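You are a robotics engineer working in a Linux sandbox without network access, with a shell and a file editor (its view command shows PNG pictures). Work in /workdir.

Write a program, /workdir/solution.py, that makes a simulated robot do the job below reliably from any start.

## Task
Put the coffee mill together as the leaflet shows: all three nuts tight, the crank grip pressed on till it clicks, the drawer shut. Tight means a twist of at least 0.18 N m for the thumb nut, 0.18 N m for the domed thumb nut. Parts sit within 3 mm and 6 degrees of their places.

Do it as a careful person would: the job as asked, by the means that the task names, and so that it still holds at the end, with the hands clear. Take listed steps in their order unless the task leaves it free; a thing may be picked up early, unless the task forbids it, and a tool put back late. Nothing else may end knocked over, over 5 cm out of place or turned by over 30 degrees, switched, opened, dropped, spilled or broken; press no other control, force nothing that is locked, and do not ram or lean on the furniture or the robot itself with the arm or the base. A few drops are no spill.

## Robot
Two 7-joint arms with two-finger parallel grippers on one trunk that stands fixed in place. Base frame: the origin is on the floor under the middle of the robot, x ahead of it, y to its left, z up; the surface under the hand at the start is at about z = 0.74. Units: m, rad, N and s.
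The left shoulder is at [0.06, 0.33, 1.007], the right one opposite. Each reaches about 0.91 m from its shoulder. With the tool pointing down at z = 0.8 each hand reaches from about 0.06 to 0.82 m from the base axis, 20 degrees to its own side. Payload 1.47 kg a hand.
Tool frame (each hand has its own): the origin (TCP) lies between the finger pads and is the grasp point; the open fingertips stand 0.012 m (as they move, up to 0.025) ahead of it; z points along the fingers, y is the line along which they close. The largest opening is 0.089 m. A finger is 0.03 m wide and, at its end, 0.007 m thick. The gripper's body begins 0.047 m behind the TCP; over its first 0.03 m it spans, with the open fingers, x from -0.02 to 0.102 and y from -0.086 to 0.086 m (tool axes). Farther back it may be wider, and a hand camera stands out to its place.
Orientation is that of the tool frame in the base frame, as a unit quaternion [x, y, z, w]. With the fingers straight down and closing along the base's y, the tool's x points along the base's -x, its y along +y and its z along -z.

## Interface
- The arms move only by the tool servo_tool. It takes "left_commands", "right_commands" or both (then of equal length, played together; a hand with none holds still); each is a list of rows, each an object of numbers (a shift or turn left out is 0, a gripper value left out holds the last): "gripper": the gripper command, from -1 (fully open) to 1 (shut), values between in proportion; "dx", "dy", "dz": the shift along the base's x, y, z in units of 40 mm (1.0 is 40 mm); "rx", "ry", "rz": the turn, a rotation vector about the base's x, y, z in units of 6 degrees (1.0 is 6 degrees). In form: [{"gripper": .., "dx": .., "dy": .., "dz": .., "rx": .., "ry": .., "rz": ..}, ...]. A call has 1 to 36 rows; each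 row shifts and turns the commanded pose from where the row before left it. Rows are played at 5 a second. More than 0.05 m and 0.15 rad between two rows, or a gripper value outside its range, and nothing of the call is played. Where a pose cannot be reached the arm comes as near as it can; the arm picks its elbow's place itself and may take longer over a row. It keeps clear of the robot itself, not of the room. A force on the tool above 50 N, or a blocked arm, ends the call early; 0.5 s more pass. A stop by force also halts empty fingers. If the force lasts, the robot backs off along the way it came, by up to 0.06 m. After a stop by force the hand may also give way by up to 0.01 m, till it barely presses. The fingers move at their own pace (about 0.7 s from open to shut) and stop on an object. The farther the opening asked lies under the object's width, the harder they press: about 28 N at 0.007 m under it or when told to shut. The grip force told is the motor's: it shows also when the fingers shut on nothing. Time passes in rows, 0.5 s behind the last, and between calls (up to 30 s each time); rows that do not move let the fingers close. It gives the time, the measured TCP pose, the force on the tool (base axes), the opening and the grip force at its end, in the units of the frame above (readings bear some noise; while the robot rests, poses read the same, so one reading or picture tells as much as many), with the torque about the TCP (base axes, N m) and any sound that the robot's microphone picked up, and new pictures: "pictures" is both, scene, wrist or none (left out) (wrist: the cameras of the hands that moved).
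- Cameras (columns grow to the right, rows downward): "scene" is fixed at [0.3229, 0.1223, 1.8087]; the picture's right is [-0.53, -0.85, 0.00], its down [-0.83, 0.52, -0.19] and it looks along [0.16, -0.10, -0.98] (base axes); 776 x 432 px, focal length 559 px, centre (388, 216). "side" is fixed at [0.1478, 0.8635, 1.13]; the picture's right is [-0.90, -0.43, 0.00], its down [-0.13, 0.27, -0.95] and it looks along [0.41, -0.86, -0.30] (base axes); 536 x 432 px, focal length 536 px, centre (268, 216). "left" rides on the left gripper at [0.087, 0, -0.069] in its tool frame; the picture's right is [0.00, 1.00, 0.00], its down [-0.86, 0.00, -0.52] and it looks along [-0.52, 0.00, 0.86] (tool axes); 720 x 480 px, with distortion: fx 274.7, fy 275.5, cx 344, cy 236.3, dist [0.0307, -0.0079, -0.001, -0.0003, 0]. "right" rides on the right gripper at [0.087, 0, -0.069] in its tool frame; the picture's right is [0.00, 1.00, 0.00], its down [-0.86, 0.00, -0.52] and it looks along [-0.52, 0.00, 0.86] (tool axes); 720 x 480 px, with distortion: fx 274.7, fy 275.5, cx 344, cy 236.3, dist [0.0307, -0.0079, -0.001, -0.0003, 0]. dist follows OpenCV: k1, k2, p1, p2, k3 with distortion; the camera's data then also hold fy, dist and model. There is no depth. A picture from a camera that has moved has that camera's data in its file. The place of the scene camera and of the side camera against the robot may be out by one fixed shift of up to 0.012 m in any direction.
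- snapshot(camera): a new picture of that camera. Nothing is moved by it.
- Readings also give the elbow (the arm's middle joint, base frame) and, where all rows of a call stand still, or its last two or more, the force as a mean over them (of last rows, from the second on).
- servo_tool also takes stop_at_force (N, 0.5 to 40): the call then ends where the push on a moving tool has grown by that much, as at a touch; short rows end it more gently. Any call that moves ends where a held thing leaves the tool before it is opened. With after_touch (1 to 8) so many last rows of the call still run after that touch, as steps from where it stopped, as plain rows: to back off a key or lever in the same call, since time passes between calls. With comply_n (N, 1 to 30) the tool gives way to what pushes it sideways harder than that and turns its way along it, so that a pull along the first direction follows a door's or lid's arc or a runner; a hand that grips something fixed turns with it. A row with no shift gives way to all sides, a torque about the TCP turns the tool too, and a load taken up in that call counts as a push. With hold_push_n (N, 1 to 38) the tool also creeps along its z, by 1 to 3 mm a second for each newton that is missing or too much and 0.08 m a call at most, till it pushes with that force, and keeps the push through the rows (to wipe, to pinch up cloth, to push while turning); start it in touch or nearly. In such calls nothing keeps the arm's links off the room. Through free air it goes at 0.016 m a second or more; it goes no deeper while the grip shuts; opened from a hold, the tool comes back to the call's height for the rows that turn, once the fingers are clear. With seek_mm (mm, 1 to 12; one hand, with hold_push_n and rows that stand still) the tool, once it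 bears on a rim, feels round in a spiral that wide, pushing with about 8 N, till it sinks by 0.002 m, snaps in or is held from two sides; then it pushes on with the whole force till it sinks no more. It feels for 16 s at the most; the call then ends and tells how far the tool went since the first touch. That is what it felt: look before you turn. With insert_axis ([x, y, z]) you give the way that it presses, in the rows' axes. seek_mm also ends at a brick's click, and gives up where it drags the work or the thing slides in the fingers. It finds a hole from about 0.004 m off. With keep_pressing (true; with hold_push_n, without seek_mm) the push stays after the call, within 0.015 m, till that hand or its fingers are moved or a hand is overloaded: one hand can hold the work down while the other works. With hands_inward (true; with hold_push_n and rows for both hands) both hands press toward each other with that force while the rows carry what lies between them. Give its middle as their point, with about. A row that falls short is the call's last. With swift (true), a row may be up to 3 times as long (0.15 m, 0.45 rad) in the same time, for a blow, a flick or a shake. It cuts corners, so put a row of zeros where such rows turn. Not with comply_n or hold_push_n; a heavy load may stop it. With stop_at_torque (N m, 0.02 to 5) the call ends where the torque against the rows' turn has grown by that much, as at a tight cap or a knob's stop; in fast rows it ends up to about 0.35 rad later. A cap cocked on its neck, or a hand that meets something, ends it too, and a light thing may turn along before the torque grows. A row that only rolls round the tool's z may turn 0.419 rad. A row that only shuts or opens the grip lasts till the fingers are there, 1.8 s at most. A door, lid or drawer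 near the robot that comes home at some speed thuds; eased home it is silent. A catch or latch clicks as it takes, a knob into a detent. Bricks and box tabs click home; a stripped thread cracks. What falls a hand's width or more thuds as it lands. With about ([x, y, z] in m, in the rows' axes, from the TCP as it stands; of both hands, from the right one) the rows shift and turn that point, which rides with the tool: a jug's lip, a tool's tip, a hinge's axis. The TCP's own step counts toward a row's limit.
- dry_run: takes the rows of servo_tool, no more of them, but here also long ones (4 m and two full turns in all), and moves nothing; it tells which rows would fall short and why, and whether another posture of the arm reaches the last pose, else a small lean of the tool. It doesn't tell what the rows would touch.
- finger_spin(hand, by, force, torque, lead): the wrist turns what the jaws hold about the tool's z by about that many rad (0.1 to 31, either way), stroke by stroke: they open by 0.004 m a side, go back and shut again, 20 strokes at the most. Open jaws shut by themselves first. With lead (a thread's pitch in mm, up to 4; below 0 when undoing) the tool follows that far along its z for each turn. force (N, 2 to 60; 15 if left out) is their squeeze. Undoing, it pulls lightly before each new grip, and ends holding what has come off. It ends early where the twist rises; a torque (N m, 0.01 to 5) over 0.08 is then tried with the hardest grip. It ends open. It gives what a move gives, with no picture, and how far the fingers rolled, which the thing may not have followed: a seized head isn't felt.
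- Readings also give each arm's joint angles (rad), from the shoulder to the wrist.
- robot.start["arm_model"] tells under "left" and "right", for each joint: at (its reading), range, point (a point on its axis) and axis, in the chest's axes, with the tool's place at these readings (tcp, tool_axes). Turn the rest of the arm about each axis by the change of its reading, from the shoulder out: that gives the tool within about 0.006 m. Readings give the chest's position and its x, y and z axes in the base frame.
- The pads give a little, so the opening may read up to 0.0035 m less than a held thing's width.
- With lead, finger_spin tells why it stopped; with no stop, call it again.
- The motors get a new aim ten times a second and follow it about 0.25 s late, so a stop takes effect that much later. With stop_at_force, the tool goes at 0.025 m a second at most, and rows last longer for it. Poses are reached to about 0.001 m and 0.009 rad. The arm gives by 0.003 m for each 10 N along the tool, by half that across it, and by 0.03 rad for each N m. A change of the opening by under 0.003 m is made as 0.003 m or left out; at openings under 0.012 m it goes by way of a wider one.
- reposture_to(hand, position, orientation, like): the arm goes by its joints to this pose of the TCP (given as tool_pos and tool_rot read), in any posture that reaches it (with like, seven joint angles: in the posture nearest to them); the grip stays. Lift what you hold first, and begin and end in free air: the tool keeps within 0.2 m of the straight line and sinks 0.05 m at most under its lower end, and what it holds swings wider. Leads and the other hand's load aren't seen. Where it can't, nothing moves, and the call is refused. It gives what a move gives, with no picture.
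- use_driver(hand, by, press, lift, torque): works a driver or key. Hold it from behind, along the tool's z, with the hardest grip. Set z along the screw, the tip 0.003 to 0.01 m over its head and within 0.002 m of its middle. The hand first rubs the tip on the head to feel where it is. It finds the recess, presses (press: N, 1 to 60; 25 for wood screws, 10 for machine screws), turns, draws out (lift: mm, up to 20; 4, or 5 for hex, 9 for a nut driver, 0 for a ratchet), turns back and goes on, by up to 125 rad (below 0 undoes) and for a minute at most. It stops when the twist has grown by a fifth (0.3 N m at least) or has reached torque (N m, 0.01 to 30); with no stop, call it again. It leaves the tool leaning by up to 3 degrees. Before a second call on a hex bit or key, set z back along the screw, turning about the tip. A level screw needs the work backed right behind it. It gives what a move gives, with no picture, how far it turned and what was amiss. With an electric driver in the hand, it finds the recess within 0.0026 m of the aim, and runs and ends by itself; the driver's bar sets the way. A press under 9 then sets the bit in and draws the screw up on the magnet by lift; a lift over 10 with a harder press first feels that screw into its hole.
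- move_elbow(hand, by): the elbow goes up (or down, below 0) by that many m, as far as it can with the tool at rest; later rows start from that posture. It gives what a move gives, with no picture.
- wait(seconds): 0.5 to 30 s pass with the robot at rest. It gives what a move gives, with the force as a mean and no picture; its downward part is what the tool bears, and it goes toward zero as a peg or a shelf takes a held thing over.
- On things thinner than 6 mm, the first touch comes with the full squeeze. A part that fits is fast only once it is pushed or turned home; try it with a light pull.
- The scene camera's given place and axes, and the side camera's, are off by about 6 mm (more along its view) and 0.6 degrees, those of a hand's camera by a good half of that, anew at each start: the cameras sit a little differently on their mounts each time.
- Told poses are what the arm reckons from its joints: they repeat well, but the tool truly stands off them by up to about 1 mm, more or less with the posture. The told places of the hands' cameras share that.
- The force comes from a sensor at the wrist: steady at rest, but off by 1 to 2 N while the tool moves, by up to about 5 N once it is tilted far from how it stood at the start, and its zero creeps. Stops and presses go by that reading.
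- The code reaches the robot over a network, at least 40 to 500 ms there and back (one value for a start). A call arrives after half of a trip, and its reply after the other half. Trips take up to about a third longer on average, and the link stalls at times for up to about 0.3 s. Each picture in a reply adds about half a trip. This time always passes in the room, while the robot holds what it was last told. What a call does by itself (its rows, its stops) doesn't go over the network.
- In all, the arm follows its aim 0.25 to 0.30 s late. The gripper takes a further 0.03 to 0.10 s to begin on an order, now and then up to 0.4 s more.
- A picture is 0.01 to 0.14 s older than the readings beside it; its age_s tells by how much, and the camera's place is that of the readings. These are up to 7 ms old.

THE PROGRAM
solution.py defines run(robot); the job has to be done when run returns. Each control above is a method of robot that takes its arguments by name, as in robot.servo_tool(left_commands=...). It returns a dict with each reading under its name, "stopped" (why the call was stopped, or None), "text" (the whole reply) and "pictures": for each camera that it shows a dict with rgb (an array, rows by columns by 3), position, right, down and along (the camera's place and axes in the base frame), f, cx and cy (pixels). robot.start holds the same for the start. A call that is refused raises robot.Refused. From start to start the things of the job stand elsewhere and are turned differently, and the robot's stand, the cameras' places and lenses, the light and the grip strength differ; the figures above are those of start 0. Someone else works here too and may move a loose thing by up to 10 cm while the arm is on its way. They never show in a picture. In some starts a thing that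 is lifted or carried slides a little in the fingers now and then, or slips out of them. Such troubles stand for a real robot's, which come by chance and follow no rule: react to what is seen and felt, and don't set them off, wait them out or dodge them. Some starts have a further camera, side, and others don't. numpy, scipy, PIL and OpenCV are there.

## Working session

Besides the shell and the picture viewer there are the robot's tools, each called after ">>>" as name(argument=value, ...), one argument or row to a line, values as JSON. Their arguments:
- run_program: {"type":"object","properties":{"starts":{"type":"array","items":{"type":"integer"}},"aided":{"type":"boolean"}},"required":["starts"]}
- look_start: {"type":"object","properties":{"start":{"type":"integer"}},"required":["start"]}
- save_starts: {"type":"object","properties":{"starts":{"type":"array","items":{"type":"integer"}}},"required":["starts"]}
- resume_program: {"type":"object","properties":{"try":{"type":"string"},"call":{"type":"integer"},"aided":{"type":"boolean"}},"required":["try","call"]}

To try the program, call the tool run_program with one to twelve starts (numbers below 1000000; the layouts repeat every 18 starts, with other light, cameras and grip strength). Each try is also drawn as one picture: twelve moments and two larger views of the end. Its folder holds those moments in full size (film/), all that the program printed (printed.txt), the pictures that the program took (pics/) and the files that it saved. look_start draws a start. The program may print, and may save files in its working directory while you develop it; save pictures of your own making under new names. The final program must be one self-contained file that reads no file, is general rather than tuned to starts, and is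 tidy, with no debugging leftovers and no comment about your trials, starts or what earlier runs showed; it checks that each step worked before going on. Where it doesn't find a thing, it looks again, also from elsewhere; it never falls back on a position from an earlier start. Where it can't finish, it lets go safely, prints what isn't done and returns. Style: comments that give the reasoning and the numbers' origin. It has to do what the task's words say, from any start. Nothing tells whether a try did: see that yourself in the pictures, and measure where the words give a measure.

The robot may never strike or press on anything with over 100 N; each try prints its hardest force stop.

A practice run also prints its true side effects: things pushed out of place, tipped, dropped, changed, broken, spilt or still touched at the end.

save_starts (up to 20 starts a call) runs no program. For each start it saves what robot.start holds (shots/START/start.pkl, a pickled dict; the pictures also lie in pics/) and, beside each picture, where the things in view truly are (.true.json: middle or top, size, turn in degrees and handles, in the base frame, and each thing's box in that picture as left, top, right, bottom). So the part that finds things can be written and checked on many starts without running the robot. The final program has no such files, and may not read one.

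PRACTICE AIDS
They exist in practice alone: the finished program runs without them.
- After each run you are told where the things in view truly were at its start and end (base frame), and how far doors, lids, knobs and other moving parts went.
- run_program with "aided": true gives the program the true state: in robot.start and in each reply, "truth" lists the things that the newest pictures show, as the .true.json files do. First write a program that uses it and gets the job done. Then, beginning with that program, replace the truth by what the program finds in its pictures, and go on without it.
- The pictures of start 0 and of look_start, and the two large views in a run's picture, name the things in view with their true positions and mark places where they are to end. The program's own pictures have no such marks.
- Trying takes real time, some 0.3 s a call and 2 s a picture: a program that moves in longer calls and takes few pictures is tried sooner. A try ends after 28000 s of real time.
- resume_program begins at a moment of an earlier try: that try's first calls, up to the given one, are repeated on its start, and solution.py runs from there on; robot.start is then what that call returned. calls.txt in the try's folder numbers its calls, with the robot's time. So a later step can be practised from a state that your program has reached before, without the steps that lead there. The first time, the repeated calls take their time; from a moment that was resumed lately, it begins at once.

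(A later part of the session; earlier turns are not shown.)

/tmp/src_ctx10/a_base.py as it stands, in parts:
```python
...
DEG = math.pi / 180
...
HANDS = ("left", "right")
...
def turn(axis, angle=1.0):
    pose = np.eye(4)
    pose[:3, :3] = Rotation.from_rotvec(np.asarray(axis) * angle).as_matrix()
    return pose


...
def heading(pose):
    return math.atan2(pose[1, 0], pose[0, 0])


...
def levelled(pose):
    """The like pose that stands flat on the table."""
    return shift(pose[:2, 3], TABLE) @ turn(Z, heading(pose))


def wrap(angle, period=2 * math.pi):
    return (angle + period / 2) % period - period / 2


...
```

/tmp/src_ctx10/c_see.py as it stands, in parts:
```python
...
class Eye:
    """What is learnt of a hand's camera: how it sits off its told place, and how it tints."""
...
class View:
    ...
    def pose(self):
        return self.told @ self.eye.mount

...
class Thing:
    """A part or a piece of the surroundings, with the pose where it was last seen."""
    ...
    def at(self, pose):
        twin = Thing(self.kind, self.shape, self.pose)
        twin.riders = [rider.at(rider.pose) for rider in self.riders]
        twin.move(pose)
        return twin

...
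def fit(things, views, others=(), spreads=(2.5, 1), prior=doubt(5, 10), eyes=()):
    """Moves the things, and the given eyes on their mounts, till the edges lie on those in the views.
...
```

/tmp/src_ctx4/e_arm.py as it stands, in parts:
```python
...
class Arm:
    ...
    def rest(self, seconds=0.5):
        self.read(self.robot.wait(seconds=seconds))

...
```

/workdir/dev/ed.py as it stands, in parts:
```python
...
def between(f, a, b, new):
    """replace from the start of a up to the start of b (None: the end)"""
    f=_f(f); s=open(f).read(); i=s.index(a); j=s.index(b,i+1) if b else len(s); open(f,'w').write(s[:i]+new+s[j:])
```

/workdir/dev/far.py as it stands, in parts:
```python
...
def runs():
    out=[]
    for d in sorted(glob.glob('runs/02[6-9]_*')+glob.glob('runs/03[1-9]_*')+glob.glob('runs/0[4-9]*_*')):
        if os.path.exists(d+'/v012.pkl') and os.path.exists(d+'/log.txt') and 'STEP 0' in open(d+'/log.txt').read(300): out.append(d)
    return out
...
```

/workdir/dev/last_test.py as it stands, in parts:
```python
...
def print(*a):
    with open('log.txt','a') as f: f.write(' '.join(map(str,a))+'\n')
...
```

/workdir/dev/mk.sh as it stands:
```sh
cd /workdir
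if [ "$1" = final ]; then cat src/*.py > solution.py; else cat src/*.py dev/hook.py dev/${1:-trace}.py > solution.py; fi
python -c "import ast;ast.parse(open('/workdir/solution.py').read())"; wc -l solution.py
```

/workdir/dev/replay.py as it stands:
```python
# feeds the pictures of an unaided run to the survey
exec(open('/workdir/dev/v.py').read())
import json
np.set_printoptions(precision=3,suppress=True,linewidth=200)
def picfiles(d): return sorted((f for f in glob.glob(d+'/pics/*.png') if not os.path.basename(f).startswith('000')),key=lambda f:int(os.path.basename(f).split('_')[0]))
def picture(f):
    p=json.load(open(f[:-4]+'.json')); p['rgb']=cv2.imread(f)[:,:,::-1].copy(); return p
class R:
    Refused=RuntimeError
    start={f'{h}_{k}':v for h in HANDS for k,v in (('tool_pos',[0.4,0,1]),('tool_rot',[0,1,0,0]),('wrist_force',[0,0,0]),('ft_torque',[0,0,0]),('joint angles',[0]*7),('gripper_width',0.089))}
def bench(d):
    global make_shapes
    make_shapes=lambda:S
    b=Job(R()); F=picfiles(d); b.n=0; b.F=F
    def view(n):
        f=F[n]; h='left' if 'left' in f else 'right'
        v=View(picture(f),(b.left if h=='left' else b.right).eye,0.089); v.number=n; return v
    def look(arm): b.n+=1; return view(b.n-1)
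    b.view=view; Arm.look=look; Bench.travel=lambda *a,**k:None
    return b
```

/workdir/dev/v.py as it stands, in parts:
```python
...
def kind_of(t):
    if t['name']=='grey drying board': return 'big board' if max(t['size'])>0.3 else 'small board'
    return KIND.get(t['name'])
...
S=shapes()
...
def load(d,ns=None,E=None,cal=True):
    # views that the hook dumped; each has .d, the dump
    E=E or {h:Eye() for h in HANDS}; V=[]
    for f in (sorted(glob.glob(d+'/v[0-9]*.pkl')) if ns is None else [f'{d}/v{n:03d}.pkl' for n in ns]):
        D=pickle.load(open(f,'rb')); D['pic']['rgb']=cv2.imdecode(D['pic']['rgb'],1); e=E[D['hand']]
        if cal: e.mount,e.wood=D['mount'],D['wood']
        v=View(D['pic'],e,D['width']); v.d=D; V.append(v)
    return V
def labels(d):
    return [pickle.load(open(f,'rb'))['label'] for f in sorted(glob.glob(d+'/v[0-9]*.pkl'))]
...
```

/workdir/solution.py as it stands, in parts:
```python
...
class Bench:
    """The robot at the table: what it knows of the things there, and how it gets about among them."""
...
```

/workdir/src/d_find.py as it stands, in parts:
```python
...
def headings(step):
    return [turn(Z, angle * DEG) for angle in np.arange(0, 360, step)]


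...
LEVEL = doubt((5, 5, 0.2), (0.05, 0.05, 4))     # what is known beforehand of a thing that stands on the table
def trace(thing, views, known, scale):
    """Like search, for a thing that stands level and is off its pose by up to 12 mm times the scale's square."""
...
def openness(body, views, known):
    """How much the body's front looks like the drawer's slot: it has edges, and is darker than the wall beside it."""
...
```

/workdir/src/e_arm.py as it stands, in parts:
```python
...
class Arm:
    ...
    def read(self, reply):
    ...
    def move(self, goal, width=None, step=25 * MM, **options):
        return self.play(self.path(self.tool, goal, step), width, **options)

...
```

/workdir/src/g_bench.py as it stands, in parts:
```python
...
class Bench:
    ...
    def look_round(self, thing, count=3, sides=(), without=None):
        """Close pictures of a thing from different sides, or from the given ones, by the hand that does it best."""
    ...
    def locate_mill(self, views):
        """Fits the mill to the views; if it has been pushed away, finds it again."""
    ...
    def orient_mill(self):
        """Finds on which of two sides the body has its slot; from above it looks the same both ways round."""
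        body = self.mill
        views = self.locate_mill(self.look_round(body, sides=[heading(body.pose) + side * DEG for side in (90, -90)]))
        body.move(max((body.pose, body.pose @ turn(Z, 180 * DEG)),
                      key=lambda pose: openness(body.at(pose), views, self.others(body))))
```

```bash
cd /workdir; head -c 2500 runs/035_start77/log.txt; echo; python - <<'E'
exec(open('dev/ed.py').read())
between('g_bench','    def orient_mill(self):',None,'''    def orient_mill(self):
        """Finds how the square body is turned: its studs tell that but for a half turn, and its slot tells the rest."""
        body, others = self.mill, self.others(self.mill)
        for _ in range(2):
            sides = [heading(body.pose) + angle * DEG for angle in (90, -90)]
            views = self.locate_mill(self.look_round(body, sides=sides))
            guesses = [body.at(body.pose @ around) for around in headings(90)]
            quarters = np.argmax([fit([guess], views, others, (2.5, 1.5, 0.8), LEVEL) for guess in guesses])
            if quarters % 2 == 0:       # else these pictures show the two closed sides
                break
            body.move(guesses[quarters].pose)
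        body.move(max((body.pose, body.pose @ turn(Z, 180 * DEG)),
                      key=lambda pose: openness(body.at(pose), views, others)))
''')
E
awk 'length>120' src/*.py; tail -c 200 src/g_bench.py | cat -A | tail -3; head -c 100 src/h_handle.py | cat -A | head -4
cat > /tmp/q2.py <<'E'
exec(open('/workdir/dev/far.py').read())
cv2.setNumThreads(1)
me=int(sys.argv[1])
def four(body,V,o):
    return np.array([fit([body.at(body.pose@a)],V,o,(2.5,1.5,0.8),LEVEL) for a in headings(90)])
for d in runs()[me::2]:
    L=labels(d); k=[i for i,l in enumerate(L) if l[0]=='orient']; out=[]
    for i in range(0,len(k)-1,2):
        if k[i+1]!=k[i]+1: out.append('odd'); continue
        E={h:Eye() for h in HANDS}; C=load(d,k[i:i+2],E)
        things=[Thing(a,S[a],p) for a,p in C[0].d['things']]; body=things[0]
        T=[t for v in C for t in v.d['truth'] if kind_of(t)=='body'][0]
        sc,body=trace(body.at(levelled(body.pose)),C,things[1:],1)
        err=wrap(heading(body.pose)/DEG-T['yaw'],360); b=four(body,C,things[1:])
        out.append('(%d %.2f %.2f)'%(err,sc,max(b[0],b[2])/max(b[1],b[3])))
    print(d[5:].ljust(13),*out,flush=True)
E
time sh dev/par.sh /tmp/q2.py
```

```text
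[0 0s] STEP 0 find the parts cpu 5
[50 100s]   close spindle 0.38 err [ 0.2 -0.7 -0. ] lean 0/0
[60 122s]   close dome 0.38 err [0.4 0.1 0. ] lean 9/9
[75 147s]   close nut 0.39 err [ 0.3 -0.6 -0.2] lean 90/90
[75 147s] survey body [633. 224. 792.] | hopper [ 589. -174.  772.] | leaflet [871. 166. 871.] | big board [554. -88. 748.] | small board [572. 453. 744.] | drawer [521. 495. 772.] | ring [657.  70. 756.] | washer [556.   2. 752.] | nut [638. 527. 756.] | nut [682. 384. 753.] | crank [ 500. -172.  766.] | spindle [464.  91. 800.] | grip [478. -37. 765.] | bush [468. 367. 750.] | dome [ 451. -143.  752.] cpu 117
[75 147s] STEP 1 stand the body ready cpu 117
[82 160s]   mill [633.1 223.7] err [ 0.1 -0.3  0.1] lean 0/0 yaw 89.6
[83 160s]   plan body l t0 s-29 > l t0 s52 0+0+1
[95 177s]   picked w 46.9 F [ 0.4  1.  -7.9]
[104 188s]     . stop_at_force True [  0.5   1.6 -26.6] z 840.9 yaw -146 F [ 0.   0.5 -8.1] Tz 0.0 w 46.9
[106 190s]   put [544. 196. 740.] lean 0 held 0.42 [ 0.2  0.3 -0. ] [-0.2 -0.3  0.9]
[113 203s]   mill [543.7 195.9] err [ 0.7 -1.1  0.1] lean 0/0 yaw -89.5
[114 203s]   plan body l t0 s45 > l t0 s-128 0+1+1
[128 221s]   picked w 46.9 F [ 0.1  0.7 -8.3]
[137 236s]     . stop_at_force True [ -0.1  -0.1 -26.2] z 842.5 yaw 33 F [ 0.1  0.7 -7.9] Tz 0.0 w 46.9
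[139 240s]   put [544. 196. 740.] lean 0 held 0.50 [0.2 0.4 0.1] [ 0.1 -0.1 -0.8]
[146 252s]   mill [545.3 195.8] err [ 0.3 -1.2  0.1] lean 0/0 yaw 90.4
[147 252s]   plan body l t0 s45 > l t0 s-128 0+1+1
[160 269s]   picked w 46.9 F [ 0.4  0.9 -8.1]
[168 283s]     . stop_at_force True [ -0.2   0.2 -27.4] z 841.5 yaw 33 F [ 0.   0.9 -7.2] Tz 0.05 w 46.9
[170 286s]   put [544. 196. 740.] lean 0 held 0.49 [-0.   0.6 -0.2] [-0.1 -0.2 -0.9]
[177 298s]   mill [545.  196.5] err [-0.  -0.5  0.1] lean 0/0 yaw -90.0
[178 298s]   plan body l t0 s46 > l t0 s-128 0+1+1
[194 318s]   picked w 46.9 F [ 0.1  0.7 -8.3]
[202 332s]     . stop_at_force True [ -0.2   0.2 -28.6] z 842.5 yaw 33 F [ 0.2  0.9 -7.8] Tz 0.01 w 46.9
[204 336s]   put [544. 196. 740.] lean 0 held 0.50 [0.4 0.3 0.4] [ 0.1 -0.  -0.9]
[211 348s]   mill [544.4 195.9] err [ 0.4 -1.1  0.1] lean 0/0 yaw 90.2
[212 348s]   plan body l t0 s46 > l t0 s-128 0+1+1
[225 366s]   picked w 46.9 F [ 0.7  0.6 -8.4]
[233 380s]     . stop_at_force True [  0.2  -0.7 -26.6] z 842.3 yaw 32 F [ 0.4  0.6 -8.1] Tz -0.01 w 46.9
[235 383s]   put [544. 196. 740.] lean 0 held 0.49 [ 0.4  0.8 -0.2] [-0.2  0.1 -1. ]
[242 395s]   mill [545.5 195.4] err [ 0.5 -0.5
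            body.move(guesses[quarters].pose)$
        body.move(max((body.pose, body.pose @ turn(Z, 180 * DEG)),$
                      key=lambda pose: openness(body.at(pose), views, others)))$
$
$
# ---------------------------------------------------------------- taking parts up and setting the027_start0    (0 0.35 1.13) (0 0.37 1.12)
027_start3    (0 0.43 1.14) (0 0.45 1.15)
028_start1    (179 0.47 1.13) (0 0.42 1.17)
028_start3    (0 0.45 1.17) (0 0.45 1.21)
029_start20   (0 0.49 1.15) (0 0.42 1.21)
029_start23   (0 0.47 1.10) (179 0.43 1.17) (0 0.40 1.17)
029_start27   (0 0.41 1.12) (0 0.35 1.17)
029_start32   (179 0.38 1.24) (0 0.37 1.17)
031_start42   (0 0.42 1.15) (0 0.40 1.17)
031_start44   (0 0.40 1.11) (0 0.37 1.09)
031_start48   (179 0.41 1.21) (179 0.36 1.18) (0 0.38 1.12)
031_start51   (179 0.48 1.15) (0 0.41 1.16)
031_start53   (0 0.41 1.24) (0 0.40 1.16)
033_start61   (179 0.40 1.20) (0 0.43 1.15)
033_start65   (0 0.43 1.15) (179 0.40 1.14) (0 0.38 1.14)
033_start69   (0 0.48 1.15) (0 0.43 1.18)
035_start72   (0 0.40 1.13) (0 0.45 1.11)
035_start74   (0 0.53 1.19) (-179 0.40 1.13) (0 0.41 1.19)
035_start78   (0 0.45 1.16) (0 0.42 1.16)
035_start86   (0 0.47 1.18) (0 0.46 1.13)
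027_start1    (179 0.47 1.15) (0 0.42 1.14)
028_start0    (-179 0.37 1.11) (0 0.38 1.15)
028_start10   (0 0.42 1.17) (-179 0.45 1.17) (0 0.42 1.18)
029_start18   (0 0.41 1.14) (179 0.39 1.13) (0 0.42 1.17)
029_start21   (0 0.38 1.09) (0 0.34 1.18)
029_start24   (-179 0.42 1.16)
029_start28   (0 0.29 1.13) (0 0.29 1.19)
031_start40   (-179 0.52 1.17) (0 0.41 1.17)
031_start43   (0 0.38 1.15) (0 0.37 1.12)
031_start47   (179 0.43 1.11) (179 0.37 1.13) (0 0.39 1.17)
031_start49   (0 0.43 1.14) (0 0.41 1.15)
031_start52   (0 0.45 1.15) (0 0.41 1.13)
033_start58   (-179 0.55 1.12) (0 0.44 1.20)
033_start62   (0 0.44 1.13) (0 0.43 1.11)
033_start66   (0 0.37 1.15) (0 0.44 1.15)
033_start70   (0 0.49 1.15) (0 0.47 1.18)
035_start73   (179 0.43 1.17) (0 0.41 1.13)
035_start77   (89 0.44 0.86) (90 0.42 0.87) (-89 0.39 0.86) (90 0.42 0.87) (-89 0.41 0.84) (90 0.42 0.86) (0 0.43 1.22) (0 0.45 1.09)
035_start81   (179 0.45 1.16) (0 0.42 1.16)
035_start89   (0 0.45 1.21) (0 0.43 1.15)
real	0m41.916s
user	1m18.942s
sys	0m0.610s
```

```bash
cd /workdir; sh dev/mk.sh final; diff /tmp/final_v3.py solution.py; awk 'length>120' solution.py; python -m pyflakes solution.py 2>&1 | head; cp solution.py /tmp/final_v4.py
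cat > /tmp/r4.py <<'E'
exec(open('/workdir/dev/replay.py').read())
b=bench('runs/040_start90')
things,eyes,near,n=pickle.load(open('/tmp/s90.pkl','rb'))
b.things=[Thing(k,S[k],p) for k,p in things]; b.mill=b.things[0]; b.near=near; b.n=n
for a,(m,w) in zip(b.arms,eyes): a.eye.mount,a.eye.wood=m,w
_lr=Bench.look_round
def lr(self,thing,count=3,sides=(),without=None):
    print('look from',[round(s/DEG) for s in sides]); b.n=n; return _lr(self,thing,count,sides,without)
Bench.look_round=lr
print(n,round(heading(b.mill.pose)/DEG)); b.orient_mill(); print(round(heading(b.mill.pose)/DEG))
E
python /tmp/r4.py
```

```text
2126 solution.py
1464,1466c1464,1473
<         """Finds on which of two sides the body has its slot; from above it looks the same both ways round."""
<         body = self.mill
<         views = self.locate_mill(self.look_round(body, sides=[heading(body.pose) + side * DEG for side in (90, -90)]))
---
>         """Finds how the square body is turned: its studs tell that but for a half turn, and its slot tells the rest."""
>         body, others = self.mill, self.others(self.mill)
>         for _ in range(2):
>             sides = [heading(body.pose) + angle * DEG for angle in (90, -90)]
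>             views = self.locate_mill(self.look_round(body, sides=sides))
>             guesses = [body.at(body.pose @ around) for around in headings(90)]
>             quarters = np.argmax([fit([guess], views, others, (2.5, 1.5, 0.8), LEVEL) for guess in guesses])
>             if quarters % 2 == 0:       # else these pictures show the two closed sides
>                 break
>             body.move(guesses[quarters].pose)
1468c1475
<                       key=lambda pose: openness(body.at(pose), views, self.others(body))))
---
>                       key=lambda pose: openness(body.at(pose), views, others)))
python3.13: No module named pyflakes
18 -8
look from [82, -98]
look from [172, -8]
82
```

>>> run_program(
  starts=[90,111,112,115,116,113],
  aided=false,
)

```text
start 90: the program ran to its end; ended at 3376 s after 1536 calls; force stops 0; side effects: none; picture: runs/041_start90/film.png
truly, at the start (base frame, m): coffee mill body middle [0.597, 0.098, 0.791], turned 82.0 degrees; burr spindle middle [0.447, -0.031, 0.808], turned -178.0 degrees; ring burr middle [0.642, -0.049, 0.758], turned 78.0 degrees; red hopper middle [0.568, -0.275, 0.772], turned -90.0 degrees; white bush middle [0.61, 0.423, 0.754], turned 25.0 degrees; thrust washer middle [0.425, -0.2, 0.744], turned -95.0 degrees; crank middle [0.468, -0.23, 0.765], turned 92.0 degrees; grounds drawer middle [0.49, 0.403, 0.772], turned 159.0 degrees; thumb nut middle [0.636, 0.311, 0.756], turned -63.0 degrees; thumb nut middle [0.591, 0.246, 0.756], turned -65.0 degrees; domed thumb nut middle [0.446, -0.125, 0.759], turned 116.0 degrees; crank grip middle [0.509, -0.112, 0.765], turned 163.0 degrees; grey drying board middle [0.54, -0.185, 0.748], turned -90.0 degrees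; grey drying board middle [0.57, 0.34, 0.744], turned -90.0 degrees
truly, at the end (base frame, m): coffee mill body middle [0.481, 0.106, 0.791], turned -179.0 degrees; burr spindle middle [0.481, 0.106, 0.864], turned -159.0 degrees; ring burr middle [0.481, 0.106, 0.824], turned -165.0 degrees; red hopper middle [0.481, 0.106, 0.85], turned -179.0 degrees; white bush middle [0.61, 0.423, 0.754], turned 25.0 degrees; thrust washer middle [0.425, -0.2, 0.744], turned -95.0 degrees; crank middle [0.468, -0.23, 0.765], turned 92.0 degrees; grounds drawer middle [0.49, 0.403, 0.772], turned 159.0 degrees; thumb nut middle [0.43, 0.09, 0.839], turned 83.0 degrees; thumb nut middle [0.591, 0.246, 0.756], turned -65.0 degrees; domed thumb nut middle [0.446, -0.125, 0.759], turned 116.0 degrees; crank grip middle [0.509, -0.112, 0.765], turned 163.0 degrees; grey drying board middle [0.57, 0.34, 0.744], turned -90.0 degrees; grey drying board middle [0.54, -0.185, 0.748], turned -90.0 degrees
Trouble: the nut doesn't sit in its place
Trouble: the nut can't be found
Trouble: the nut can't be found
Trouble: the nut can't be found
Trouble: the nut can't be found
Trouble: the nut can't be found
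Not done: screw a thumb nut on (it went wrong six times), and any step after that.

start 111: the program ran to its end; ended at 2145 s after 1049 calls; force stops 0; side effects: none; picture: runs/041_start111/film.png
truly, at the start (base frame, m): coffee mill body middle [0.604, 0.097, 0.791], turned 167.0 degrees; burr spindle middle [0.464, -0.033, 0.808], turned -80.0 degrees; ring burr middle [0.577, -0.044, 0.76], turned 65.0 degrees; red hopper middle [0.541, -0.295, 0.772], turned -96.0 degrees; white bush middle [0.5, 0.443, 0.754], turned 64.0 degrees; thrust washer middle [0.575, -0.168, 0.752], turned -96.0 degrees; crank middle [0.454, -0.279, 0.764], turned -96.0 degrees; grounds drawer middle [0.625, 0.41, 0.772], turned -70.0 degrees; thumb nut middle [0.507, 0.385, 0.756], turned -12.0 degrees; thumb nut middle [0.575, 0.282, 0.756], turned -13.0 degrees; domed thumb nut middle [0.508, -0.16, 0.759], turned -100.0 degrees; crank grip middle [0.446, -0.192, 0.765], turned -10.0 degrees; grey drying board middle [0.522, -0.203, 0.748], turned -96.0 degrees
truly, at the end (base frame, m): coffee mill body middle [0.489, 0.121, 0.791], turned 178.0 degrees; burr spindle middle [0.488, 0.121, 0.864], turned -70.0 degrees; ring burr middle [0.489, 0.122, 0.824], turned 155.0 degrees; red hopper middle [0.489, 0.122, 0.85], turned 179.0 degrees; white bush middle [0.488, 0.121, 0.88], turned -34.0 degrees; thrust washer middle [0.488, 0.121, 0.89], turned -26.0 degrees; crank middle [0.446, 0.122, 0.903], turned 179.0 degrees; grounds drawer middle [0.49, 0.143, 0.777], turned 178.0 degrees; thumb nut middle [0.543, 0.172, 0.839], turned 7.0 degrees; thumb nut middle [0.436, 0.071, 0.839], turned 163.0 degrees; domed thumb nut middle [0.488,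 0.121, 0.923], turned -179.0 degrees; crank grip middle [0.403, 0.122, 0.916], turned -19.0 degrees; grey drying board middle [0.566, 0.366, 0.744], turned -79.0 degrees; grey drying board middle [0.522, -0.203, 0.748], turned -96.0 degrees
The mill is put together.

start 112: the program ran to its end; ended at 1807 s after 972 calls; force stops 0; side effects: none; picture: runs/041_start112/film.png
truly, at the start (base frame, m): coffee mill body middle [0.741, 0.214, 0.791], turned -114.0 degrees; burr spindle middle [0.583, 0.04, 0.8], turned 6.0 degrees; ring burr middle [0.714, 0.015, 0.76], turned 13.0 degrees; red hopper middle [0.721, -0.183, 0.772], turned -90.0 degrees; white bush middle [0.616, 0.343, 0.754], turned -126.0 degrees; thrust washer middle [0.799, -0.041, 0.749], turned 141.0 degrees; crank middle [0.561, -0.114, 0.754], turned 161.0 degrees; grounds drawer middle [0.761, 0.514, 0.772], turned -158.0 degrees; thumb nut middle [0.627, 0.487, 0.756], turned 152.0 degrees; thumb nut middle [0.668, 0.34, 0.756], turned -159.0 degrees; domed thumb nut middle [0.61, -0.02, 0.759], turned 76.0 degrees; crank grip middle [0.685, -0.08, 0.765], turned 75.0 degrees; grey drying board middle [0.693, -0.093, 0.748], turned -90.0 degrees
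truly, at the end (base frame, m): coffee mill body middle [0.593, 0.177, 0.791], turned -173.0 degrees; burr spindle middle [0.593, 0.177, 0.864], turned 58.0 degrees; ring burr middle [0.593, 0.177, 0.824], turned 64.0 degrees; red hopper middle [0.593, 0.178, 0.85], turned -173.0 degrees; white bush middle [0.593, 0.177, 0.88], turned -159.0 degrees; thrust washer middle [0.593, 0.177, 0.89], turned -173.0 degrees; crank middle [0.551, 0.172, 0.903], turned -173.0 degrees; grounds drawer middle [0.591, 0.198, 0.777], turned -173.0 degrees; thumb nut middle [0.548, 0.119, 0.839], turned 13.0 degrees; thumb nut middle [0.638, 0.234, 0.839], turned 177.0 degrees; domed thumb nut middle [0.592, 0.177, 0.923], turned 120.0 degrees; crank grip middle [0.508, 0.166, 0.916], turned 111.0 degrees
The mill is put together.

start 115: the program ran to its end; ended at 1820 s after 1074 calls; force stops 0; side effects: none; picture: runs/041_start115/film.png
truly, at the start (base frame, m): coffee mill body middle [0.655, 0.114, 0.791], turned 167.0 degrees; burr spindle middle [0.535, -0.065, 0.809], turned -90.0 degrees; ring burr middle [0.699, -0.064, 0.757], turned 63.0 degrees; red hopper middle [0.618, -0.275, 0.772], turned -90.0 degrees; white bush middle [0.514, 0.36, 0.754], turned -140.0 degrees; thrust washer middle [0.64, -0.145, 0.752], turned -90.0 degrees; crank middle [0.685, -0.129, 0.76], turned 6.0 degrees; grounds drawer middle [0.656, 0.425, 0.772], turned 46.0 degrees; thumb nut middle [0.598, 0.239, 0.756], turned 74.0 degrees; thumb nut middle [0.551, 0.385, 0.756], turned -74.0 degrees; domed thumb nut middle [0.483, -0.194, 0.752], turned 153.0 degrees; crank grip middle [0.513, -0.137, 0.765], turned 57.0 degrees; grey drying board middle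 [0.609, 0.336, 0.744], turned -80.0 degrees; grey drying board middle [0.59, -0.185, 0.748], turned -90.0 degrees
truly, at the end (base frame, m): coffee mill body middle [0.498, 0.09, 0.791], turned -176.0 degrees; burr spindle middle [0.497, 0.091, 0.864], turned -64.0 degrees; ring burr middle [0.498, 0.091, 0.824], turned -143.0 degrees; red hopper middle [0.498, 0.09, 0.85], turned -177.0 degrees; white bush middle [0.498, 0.09, 0.88], turned -116.0 degrees; thrust washer middle [0.497, 0.09, 0.89], turned -141.0 degrees; crank middle [0.455, 0.087, 0.903], turned -176.0 degrees; grounds drawer middle [0.498, 0.112, 0.777], turned -176.0 degrees; thumb nut middle [0.547, 0.145, 0.839], turned 103.0 degrees; thumb nut middle [0.45, 0.035, 0.839], turned 122.0 degrees; domed thumb nut middle [0.497, 0.09, 0.923], turned 165.0 degrees; crank grip middle [0.412, 0.084, 0.915], turned 82.0 degrees; grey drying board middle [0.609, 0.336, 0.744], turned -80.0 degrees
The mill is put together.

start 116: the program ran to its end; ended at 2122 s after 1050 calls; force stops 0; side effects: none; picture: runs/041_start116/film.png
truly, at the start (base frame, m): coffee mill body middle [0.532, 0.112, 0.791], turned 39.0 degrees; burr spindle middle [0.367, -0.004, 0.754], turned -120.0 degrees; ring burr middle [0.589, -0.055, 0.759], turned 70.0 degrees; red hopper middle [0.518, -0.275, 0.772], turned -90.0 degrees; white bush middle [0.421, 0.291, 0.754], turned 174.0 degrees; thrust washer middle [0.487, -0.143, 0.752], turned 130.0 degrees; crank middle [0.43, -0.267, 0.764], turned -90.0 degrees; grounds drawer middle [0.571, 0.43, 0.772], turned -173.0 degrees; thumb nut middle [0.497, 0.279, 0.756], turned 98.0 degrees; thumb nut middle [0.414, 0.355,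 0.756], turned -125.0 degrees; domed thumb nut middle [0.402, -0.099, 0.759], turned -172.0 degrees; crank grip middle [0.378, -0.235, 0.757], turned -30.0 degrees; grey drying board middle [0.49, -0.185, 0.748], turned -90.0 degrees; grey drying board middle [0.507, 0.352, 0.744], turned -98.0 degrees
truly, at the end (base frame, m): coffee mill body middle [0.511, 0.114, 0.791], turned -172.0 degrees; burr spindle middle [0.51, 0.114, 0.864], turned 119.0 degrees; ring burr middle [0.51, 0.114, 0.824], turned -164.0 degrees; red hopper middle [0.51, 0.114, 0.85], turned -172.0 degrees; white bush middle [0.51, 0.114, 0.88], turned 142.0 degrees; thrust washer middle [0.51, 0.114, 0.89], turned -128.0 degrees; crank middle [0.468, 0.108, 0.903], turned -172.0 degrees; grounds drawer middle [0.508, 0.135, 0.777], turned -172.0 degrees; thumb nut middle [0.467, 0.055, 0.839], turned -28.0 degrees; thumb nut middle [0.555, 0.173, 0.839], turned -123.0 degrees; domed thumb nut middle [0.509, 0.114, 0.923], turned -130.0 degrees; crank grip middle [0.425, 0.102, 0.915], turned -3.0 degrees; grey drying board middle [0.507, 0.352, 0.744], turned -98.0 degrees; grey drying board middle [0.49, -0.185, 0.748], turned -90.0 degrees; red napkin middle [0.658, -0.472, 0.761], its own corners [[0.663, -0.452, 0.741], [0.754, -0.496, 0.742], [0.721, -0.39, 0.741], [0.557, -0.434, 0.741]], 33% lying open
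Trouble: stopped in row 4 (left hand): the held thing left the tool; the commanded pose is now the measured one
The mill is put together.

start 113: the program ran to its end; ended at 1790 s after 1058 calls; force stops 0; side effects: none; picture: runs/041_start113/film.png
truly, at the start (base frame, m): coffee mill body middle [0.633, 0.224, 0.791], turned 47.0 degrees; burr spindle middle [0.464, 0.092, 0.8], turned -126.0 degrees; ring burr middle [0.658, 0.07, 0.756], turned 158.0 degrees; red hopper middle [0.589, -0.174, 0.772], turned -86.0 degrees; white bush middle [0.468, 0.368, 0.75], turned 59.0 degrees; thrust washer middle [0.556, 0.002, 0.752], turned 9.0 degrees; crank middle [0.5, -0.172, 0.764], turned -86.0 degrees; grounds drawer middle [0.521, 0.496, 0.772], turned -109.0 degrees; thumb nut middle [0.638, 0.528, 0.756], turned -110.0 degrees; thumb nut middle [0.682, 0.385, 0.752], turned -95.0 degrees; domed thumb nut middle [0.451, -0.143, 0.752], turned 176.0 degrees; crank grip middle [0.478, -0.036, 0.765], turned 28.0 degrees; grey drying board middle [0.554, -0.086, 0.748], turned -86.0 degrees; grey drying board middle [0.572, 0.453, 0.744], turned -91.0 degrees
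truly, at the end (base frame, m): coffee mill body middle [0.541, 0.202, 0.791], turned -149.0 degrees; burr spindle middle [0.541, 0.202, 0.864], turned -158.0 degrees; ring burr middle [0.542, 0.202, 0.824], turned -56.0 degrees; red hopper middle [0.541, 0.202, 0.85], turned -149.0 degrees; white bush middle [0.541, 0.202, 0.88], turned 94.0 degrees; thrust washer middle [0.541, 0.202, 0.89], turned -8.0 degrees; crank middle [0.504, 0.18, 0.903], turned -150.0 degrees; grounds drawer middle [0.53, 0.22, 0.777], turned -149.0 degrees; thumb nut middle [0.523, 0.131, 0.839], turned 127.0 degrees; thumb nut middle [0.559, 0.273, 0.839], turned 128.0 degrees; domed thumb nut middle [0.54, 0.201, 0.923], turned 177.0 degrees; crank grip middle [0.467, 0.159, 0.915], turned 56.0 degrees; grey drying board middle [0.572, 0.454, 0.744], turned -91.0 degrees
Trouble: the left arm can't reach there
The mill is put together.
```

```bash
cd /workdir; cmp solution.py /tmp/final_v4.py && echo v4; cat runs/041_start90/printed.txt; ls runs/041_start90/pics | grep png | sort -n | head -90 | tr '\n' ' '; echo; head -30 runs/041_start90/calls.txt | cut -c1-200; cat dev/picmont.py
```

```text
v4
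Trouble: the nut doesn't sit in its place
Trouble: the nut can't be found
Trouble: the nut can't be found
Trouble: the nut can't be found
Trouble: the nut can't be found
Trouble: the nut can't be found
Not done: screw a thumb nut on (it went wrong six times), and any step after that.
000_left.png 000_right.png 000_scene.png 000_side.png 008_left.png 011_left.png 015_left.png 019_left.png 022_left.png 026_left.png 034_right.png 037_right.png 041_right.png 045_right.png 048_right.png 052_right.png 056_right.png 060_right.png 063_right.png 067_right.png 072_right.png 075_right.png 083_left.png 087_left.png 090_left.png 094_left.png 098_left.png 101_left.png 107_right.png 110_right.png 114_right.png 120_left.png 124_left.png 128_left.png 142_left.png 154_left.png 157_left.png 161_left.png 177_left.png 185_left.png 189_left.png 192_left.png 195_left.png 198_left.png 203_left.png 217_left.png 223_left.png 231_left.png 235_left.png 238_left.png 241_left.png 244_left.png 250_left.png 263_left.png 269_left.png 281_left.png 285_left.png 291_right.png 294_right.png 297_right.png 302_right.png 319_right.png 326_right.png 336_right.png 339_right.png 345_left.png 348_left.png 351_left.png 355_left.png 366_left.png 369_left.png 379_left.png 383_left.png 393_left.png 396_left.png 399_left.png 402_left.png 406_left.png 411_left.png 414_left.png 418_left.png 421_left.png 424_left.png 428_left.png 431_left.png 434_left.png 437_left.png 440_left.png 443_left.png 446_left.png 
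1 4.7 s dry_run
2 8.8 s servo_tool
3 10.9 s reposture_to
4 11.3 s dry_run
5 14.0 s servo_tool
6 14.3 s snapshot
7 14.9 s dry_run
8 18.2 s servo_tool
9 18.5 s snapshot
10 19.0 s dry_run
11 22.7 s servo_tool
12 23.1 s snapshot
13 23.6 s dry_run
14 26.1 s servo_tool
15 26.4 s snapshot
16 27.0 s dry_run
17 30.7 s servo_tool
18 31.0 s snapshot
19 31.6 s dry_run
20 35.0 s servo_tool
21 35.4 s snapshot
22 35.9 s dry_run
23 43.2 s servo_tool
24 45.4 s reposture_to
25 45.8 s dry_run
26 49.7 s servo_tool
27 50.1 s snapshot
28 50.6 s dry_run
29 54.0 s servo_tool
30 54.3 s snapshot
# python dev/picmont.py RUN first last [step]: a sheet of a run's pictures by their order
import sys,glob,os,cv2,json,numpy as np
d=glob.glob('/workdir/runs/'+sys.argv[1]+'*')[0]
F=sorted((f for f in glob.glob(d+'/pics/*.png') if not os.path.basename(f).startswith('000')),key=lambda f:int(os.path.basename(f).split('_')[0]))
snaps=[l.split() for l in open(d+'/calls.txt') if 'snapshot' in l]
if len(sys.argv)==2:
    print(' '.join(f"{i}{os.path.basename(f).split('_')[1][0]}:{float(s[1]):.0f}" for i,(f,s) in enumerate(zip(F,snaps)))); sys.exit()
ns=[int(a) for a in sys.argv[2].split(',')] if ',' in sys.argv[2] else range(int(sys.argv[2]),int(sys.argv[3]))
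ims=[]
for i in ns:
    im=cv2.resize(cv2.imread(F[i])[20:440,60:660],(400,280),interpolation=cv2.INTER_AREA); cv2.putText(im,f"{i} call {snaps[i][0]} {snaps[i][1]}s",(5,18),0,0.55,(0,255,255),2); ims.append(im)
while len(ims)%4: ims.append(ims[0]*0)
cv2.imwrite('/workdir/view/m.png',np.vstack([np.hstack(ims[i:i+4]) for i in range(0,len(ims),4)]))
```

View /workdir/runs/041_start90/film.png

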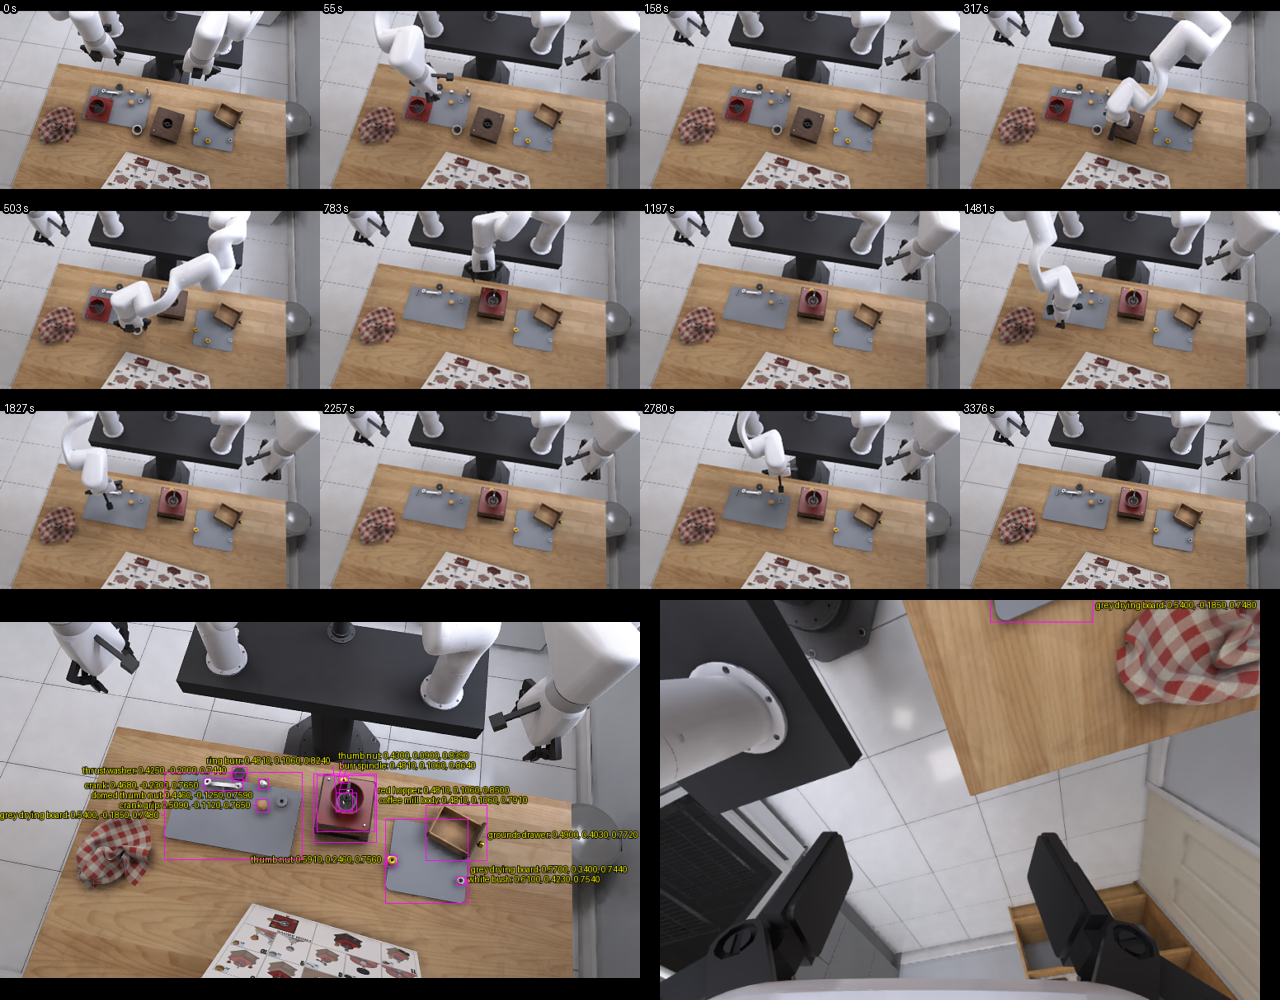

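```bash
cd /workdir; cat src/h_handle.py
```

```text
# ---------------------------------------------------------------- taking parts up and setting them down

EASY, HARD = 10, 25     # costs of a way to move a part: not worth a detour, and worth clearing a neighbour for


def resting_poses(part, spot):
    """How a part may be set down on a level spot: standing, or on its side to be taken anew."""
    lying = [around @ turn(Y, (101 if part.kind == "spindle" else 90) * DEG) for around in headings(45)]
    standing = [np.eye(4)] if part.shape.turned else headings(45)
    for posture in standing + (lying if part.kind in ("spindle", "nut", "dome", "grip", "bush") else []):
        middle, lowest = carry(posture, part.shape.middle), carry(posture, part.shape.skin)[:, 2].min()
        yield shift(spot - (middle[0], middle[1], lowest)) @ posture


class Handler(Bench):
    """Moves parts about. It takes whichever hand and grasp suit both ends of the way."""

    def loose(self, kind=None):
        return [thing for thing in self.things if thing.kind in PARTS and kind in (None, thing.kind)]

    def spots(self, part):
        """A few level places with room round them, on the table or a board, handy for both arms."""
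        heights, radius = self.relief(part).heights(MAP), part.shape.radius
        size = 2 * int((radius + 6 * MM) / MAP_CELL) + 1
        highest = ndimage.maximum_filter(np.where(self.bare | (heights > TABLE + MM), heights, np.inf), size)
        room, rim = (ndimage.distance_transform_edt(mask) * MAP_CELL - radius
                     for mask in (heights < TABLE + 11 * MM, self.top))
        costs = (0.05 / room.clip(MM)) ** 2 + (0.05 / rim.clip(MM)) ** 4 \
            + (0.15 / norm(MAP - self.mill.middle)) ** 4 + ((MAP[..., 0] - 0.5) / 0.15) ** 4 \
            + sum((norm(MAP[..., :2] - arm.shoulder[:2]) / 0.63) ** 8 for arm in self.arms)
        costs[(highest - ndimage.minimum_filter(heights, size) > 1.5 * MM) | (highest > TABLE + 11 * MM)] = np.inf
        costs[within(self.reserved[:3, 3], 0.115 + radius)] = np.inf
        for _ in range(3):
            if costs.min() < np.inf:
                spot = np.r_[MAP[cheapest(costs)][:2], highest[cheapest(costs)]]
                yield costs.min(), spot
                costs[within(spot, 0.08)] = np.inf

    def choose(self, part, grasps, here, there):
        """The cheapest arm and grasp for taking the part from here to there that the robot can really follow."""
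        costs = here.costs + there.costs + grasps.costs + self.whim(here.costs.shape)
        relief = self.relief(part)
        for _ in range(12):
            choice = cheapest(costs)
            if costs[choice] == np.inf:
                break
            arm, frame = self.arms[choice[0]], grasps.frames[choice[1]]
            first, second = here.way(choice)[0] @ frame, there.way(choice)[0] @ frame
            self.park(self.arms[1 - choice[0]])
            poses = sum(self.route(arm, arm.tool, first, relief), []) + [first] * 3 \
                + sum(self.route(arm, first, second, relief, carry(inverse(frame), part.shape.skin)), []) + [second]
            if arm.reaches(poses):
                return choice
            costs[choice[0], norm(grasps.frames[:, :3, 2] - frame[:3, 2]) < 0.01] += 5
            costs[choice] = np.inf
        raise Trouble(f"no hand can move the {part.kind}")

    def pick(self, part, grasps, here, choice):
        """Takes the part up, after a last look that it is still there. Gives the arm that holds it."""
        arm, frame = self.arms[choice[0]], grasps.frames[choice[1]]
        pose, opening = here.way(choice)
        part.move(pose)
        self.travel(arm, pose @ frame, OPEN)        # narrower, the fingers could hide the part
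        view, guess = arm.look(), part.at(pose)
        fit([guess], [view], self.others(part), (2.5, 1.2), doubt((1.5, 1.5, 0.5), (0.3, 0.3, 1)))
        if match(guess, [view], self.others(part)) < FAINT:
            raise Trouble(f"the {part.kind} is no longer where it was")
        goal = guess.pose @ frame
        arm.grip(opening)
        # The last 20 mm go along the pads, which needn't be plumb.
        if arm.lower(shift(20 * MM * (Z - goal[2, 1] * goal[:3, 1])) @ goal) < 3 * MM:
            arm.feel(goal)
        if arm.tool[2, 3] > goal[2, 3] + 4 * MM:
            raise Trouble(f"something is in the way of the fingers at the {part.kind}")
        arm.settle(raised(goal, max(arm.tool[2, 3] - goal[2, 3], 0)))
        arm.grip(0)
        if not arm.holds(part.kind):
            raise Trouble(f"the fingers missed the {part.kind}")
        # Across the pads the part is now centred; along them it stays where it was.
        arm.taken, arm.source = frame @ shift(carry(inverse(goal), arm.tool[:3, 3]) * (1, 0, 1)), guess.pose
        arm.hold(part, arm.taken)
        # The body weighs 8 N and no other part over 3 N: a harder pull would lift what the part hangs on.
        start = arm.tool
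        if arm.feel(raised(start, 16 * MM), 15 if part is self.mill else 6):
            arm.move(start, step=2 * MM)
            arm.let_go(opening)
            raise Trouble(f"the {part.kind} is caught")
        if not arm.holds(part.kind):
            raise Trouble(f"the {part.kind} has slipped out")
        return arm

    def put(self, arm, pose, opening):
        """Sets the held part down, by touch."""
        part = arm.part
        self.travel(arm, pose @ arm.grasp)
        arm.check_hold()
        # A small part may well rest on something else; it is looked at again before it is taken.
        if arm.lower(pose @ arm.grasp, 15 * MM, 3 * MM) > (4 if part is self.mill else 20) * MM:
            raise Trouble(f"something is in the way of the {part.kind}")
        arm.let_go(opening)
        part.move(pose)
        arm.rise(30 * MM)

    def stopover(self, part, grasps, here, there=None):
        """The best place to set the part down on its way from here to there: the cost, and the holds for it."""
        offers, relief = [(np.inf, None)], self.relief(part)
        for cost, spot in self.spots(part):
            for pose in resting_poses(part, spot):
                stop = Holds(self.arms, grasps, alike(part, pose), relief)
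                onward = (stop.costs + there.costs + grasps.costs).min() if there else 0
                # A part that is upside down takes two stops, the first on its side.
                if lean(pose) < lean(part.pose) - 45 * DEG:
                    onward = min(onward, 3 * HARD)
                offers.append((cost + (here.costs + stop.costs + grasps.costs).min() + onward + 3 * lean(pose), stop))
        return min(offers, key=lambda offer: offer[0])

    def carry_over(self, part, grasps, here, there):
        if there is None:
            raise Trouble(f"there is no place to set the {part.kind} down")
        choice = self.choose(part, grasps, here, there)
        self.put(self.pick(part, grasps, here, choice), *there.way(choice))

    def clear_away(self, part):
        self.locate(part)
        grasps = Grasps(part)
        here = Holds(self.arms, grasps, alike(part, part.pose), self.relief(part))
        self.carry_over(part, grasps, here, self.stopover(part, grasps, here)[1])

    def obstacle(self, part, grasps, here):
        """A neighbour that lies on the part or leaves the fingers no room, if there is one."""
        near = [other for other in self.loose() if other is not part
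                and norm(other.middle - part.middle) < part.shape.radius + other.shape.radius + 0.05]
        lifted = part.skin + np.array([4, 8, 16, 30])[:, None, None] * MM * Z
        for other in near:
            if other.middle[2] > part.skin[:, 2].min() + 5 * MM and (other.distance(lifted) < -1.5 * MM).sum() > 20:
                return other
        if here.costs.min() > HARD:
            for other in sorted(near, key=lambda other: norm(other.middle - part.middle)):
                if Holds(self.arms, grasps, here.poses, self.relief(part, other)).costs.min() < HARD / 2:
                    return other
        return None

    def free(self, part):
        """Finds the part and moves aside what hinders it. Gives its grasps and the holds where it lies."""
        grasps = Grasps(part)
        for _ in range(4):
            self.locate(part)
            here = Holds(self.arms, grasps, alike(part, part.pose), self.relief(part))
            other = self.obstacle(part, grasps, here)
            if not other:
                return grasps, here
            self.clear_away(other)
        raise Trouble(f"the {part.kind} can't be got at")

    def fetch(self, part, goal, spare=0.0):
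        """Gets the part into a hand that can have it at the goal, by way of the table if need be.

        Gives that arm, the one of the goal's like poses that it is to go to, and the opening for letting go.
        """
        for arm in self.arms:
            if arm.part is part and self.setbacks % 2:      # every other try keeps the hold that it has
                arm.check_hold()
                there = Holds([arm], Grasps(part, arm.grasp), alike(part, goal), self.relief(), spare)
                if there.costs.min() < HARD:
                    return arm, *there.way((0, 0))
        self.empty_hands()
        for _ in range(5):
            grasps, here = self.free(part)
            there = Holds(self.arms, grasps, alike(part, goal), self.relief(part), spare)
            direct = (here.costs + there.costs + grasps.costs).min()
            detour, stop = self.stopover(part, grasps, here, there) if direct > EASY else (np.inf, None)
            if direct < detour:
                choice = self.choose(part, grasps, here, there)
                return self.pick(part, grasps, here, choice), *there.way(choice)
            self.carry_over(part, grasps, here, stop)
        raise Trouble(f"no hand can bring the {part.kind} to its place")

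    def put_aside(self, arm):
        """Sets down what the arm holds, where it came from or on a free spot, as goes best with its grasp."""
        arm.check_hold()
        part, grasps, relief = arm.part, Grasps(arm.part, arm.grasp), self.relief()
        places = [(EASY, arm.source)] + [(cost, pose) for cost, spot in self.spots(part)
                                         for pose in resting_poses(part, spot)]
        stops = [Holds([arm], grasps, alike(part, pose), relief) for _, pose in places]
        costs = self.whim(len(stops)) + [cost + stop.costs.min() + 3 * lean(pose)
                                         for (cost, pose), stop in zip(places, stops)]
        if costs.min() == np.inf:
            raise Trouble(f"there is no place to set the {part.kind} down")
        self.put(arm, *stops[costs.argmin()].way((0, 0)))

    def empty_hands(self):
        for arm in self.arms:
            if arm.part:
                self.put_aside(arm)

    def back_off(self):
        """Gets both hands clear. A part that is still held stays in its hand."""
        for arm in self.arms:
            if arm.part and not arm.holds(arm.part.kind):
                part, arm.part = arm.part, None
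                part.move(raised(part.pose, TABLE - part.skin[:, 2].min()))     # it has fallen
            if not arm.part:
                arm.grip(min(arm.width + 10 * MM, OPEN))
            self.park(arm)

    def persist(self, step, *arguments):
        """Does a step. After a trouble it backs off, finds the mill again and starts the step anew."""
        lost = False
        for attempt in range(6):
            self.setbacks = attempt
            try:
                if attempt:
                    self.back_off()
                if attempt and self.mill and self.mill not in (self.left.part, self.right.part):
                    self.locate_mill(self.look_round(self.mill))
                if (lost or attempt == 4) and step != self.survey:      # one part may have been taken for another
                    self.empty_hands()
                    self.overview()
                    self.confirm(self.spot([part for part in self.loose() if part.skin[:, 2].min() < TABLE + 0.04], []))
                return step(*arguments)
            except (Trouble, ValueError, cv2.error) as trouble:     # the latter two: a fit with nothing to go by
                print(f"Trouble: {trouble}")
                lost = isinstance(trouble, Lost)
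        raise Trouble("it went wrong six times")

    def finish(self):
        self.back_off()
        self.empty_hands()
        self.back_off()
```

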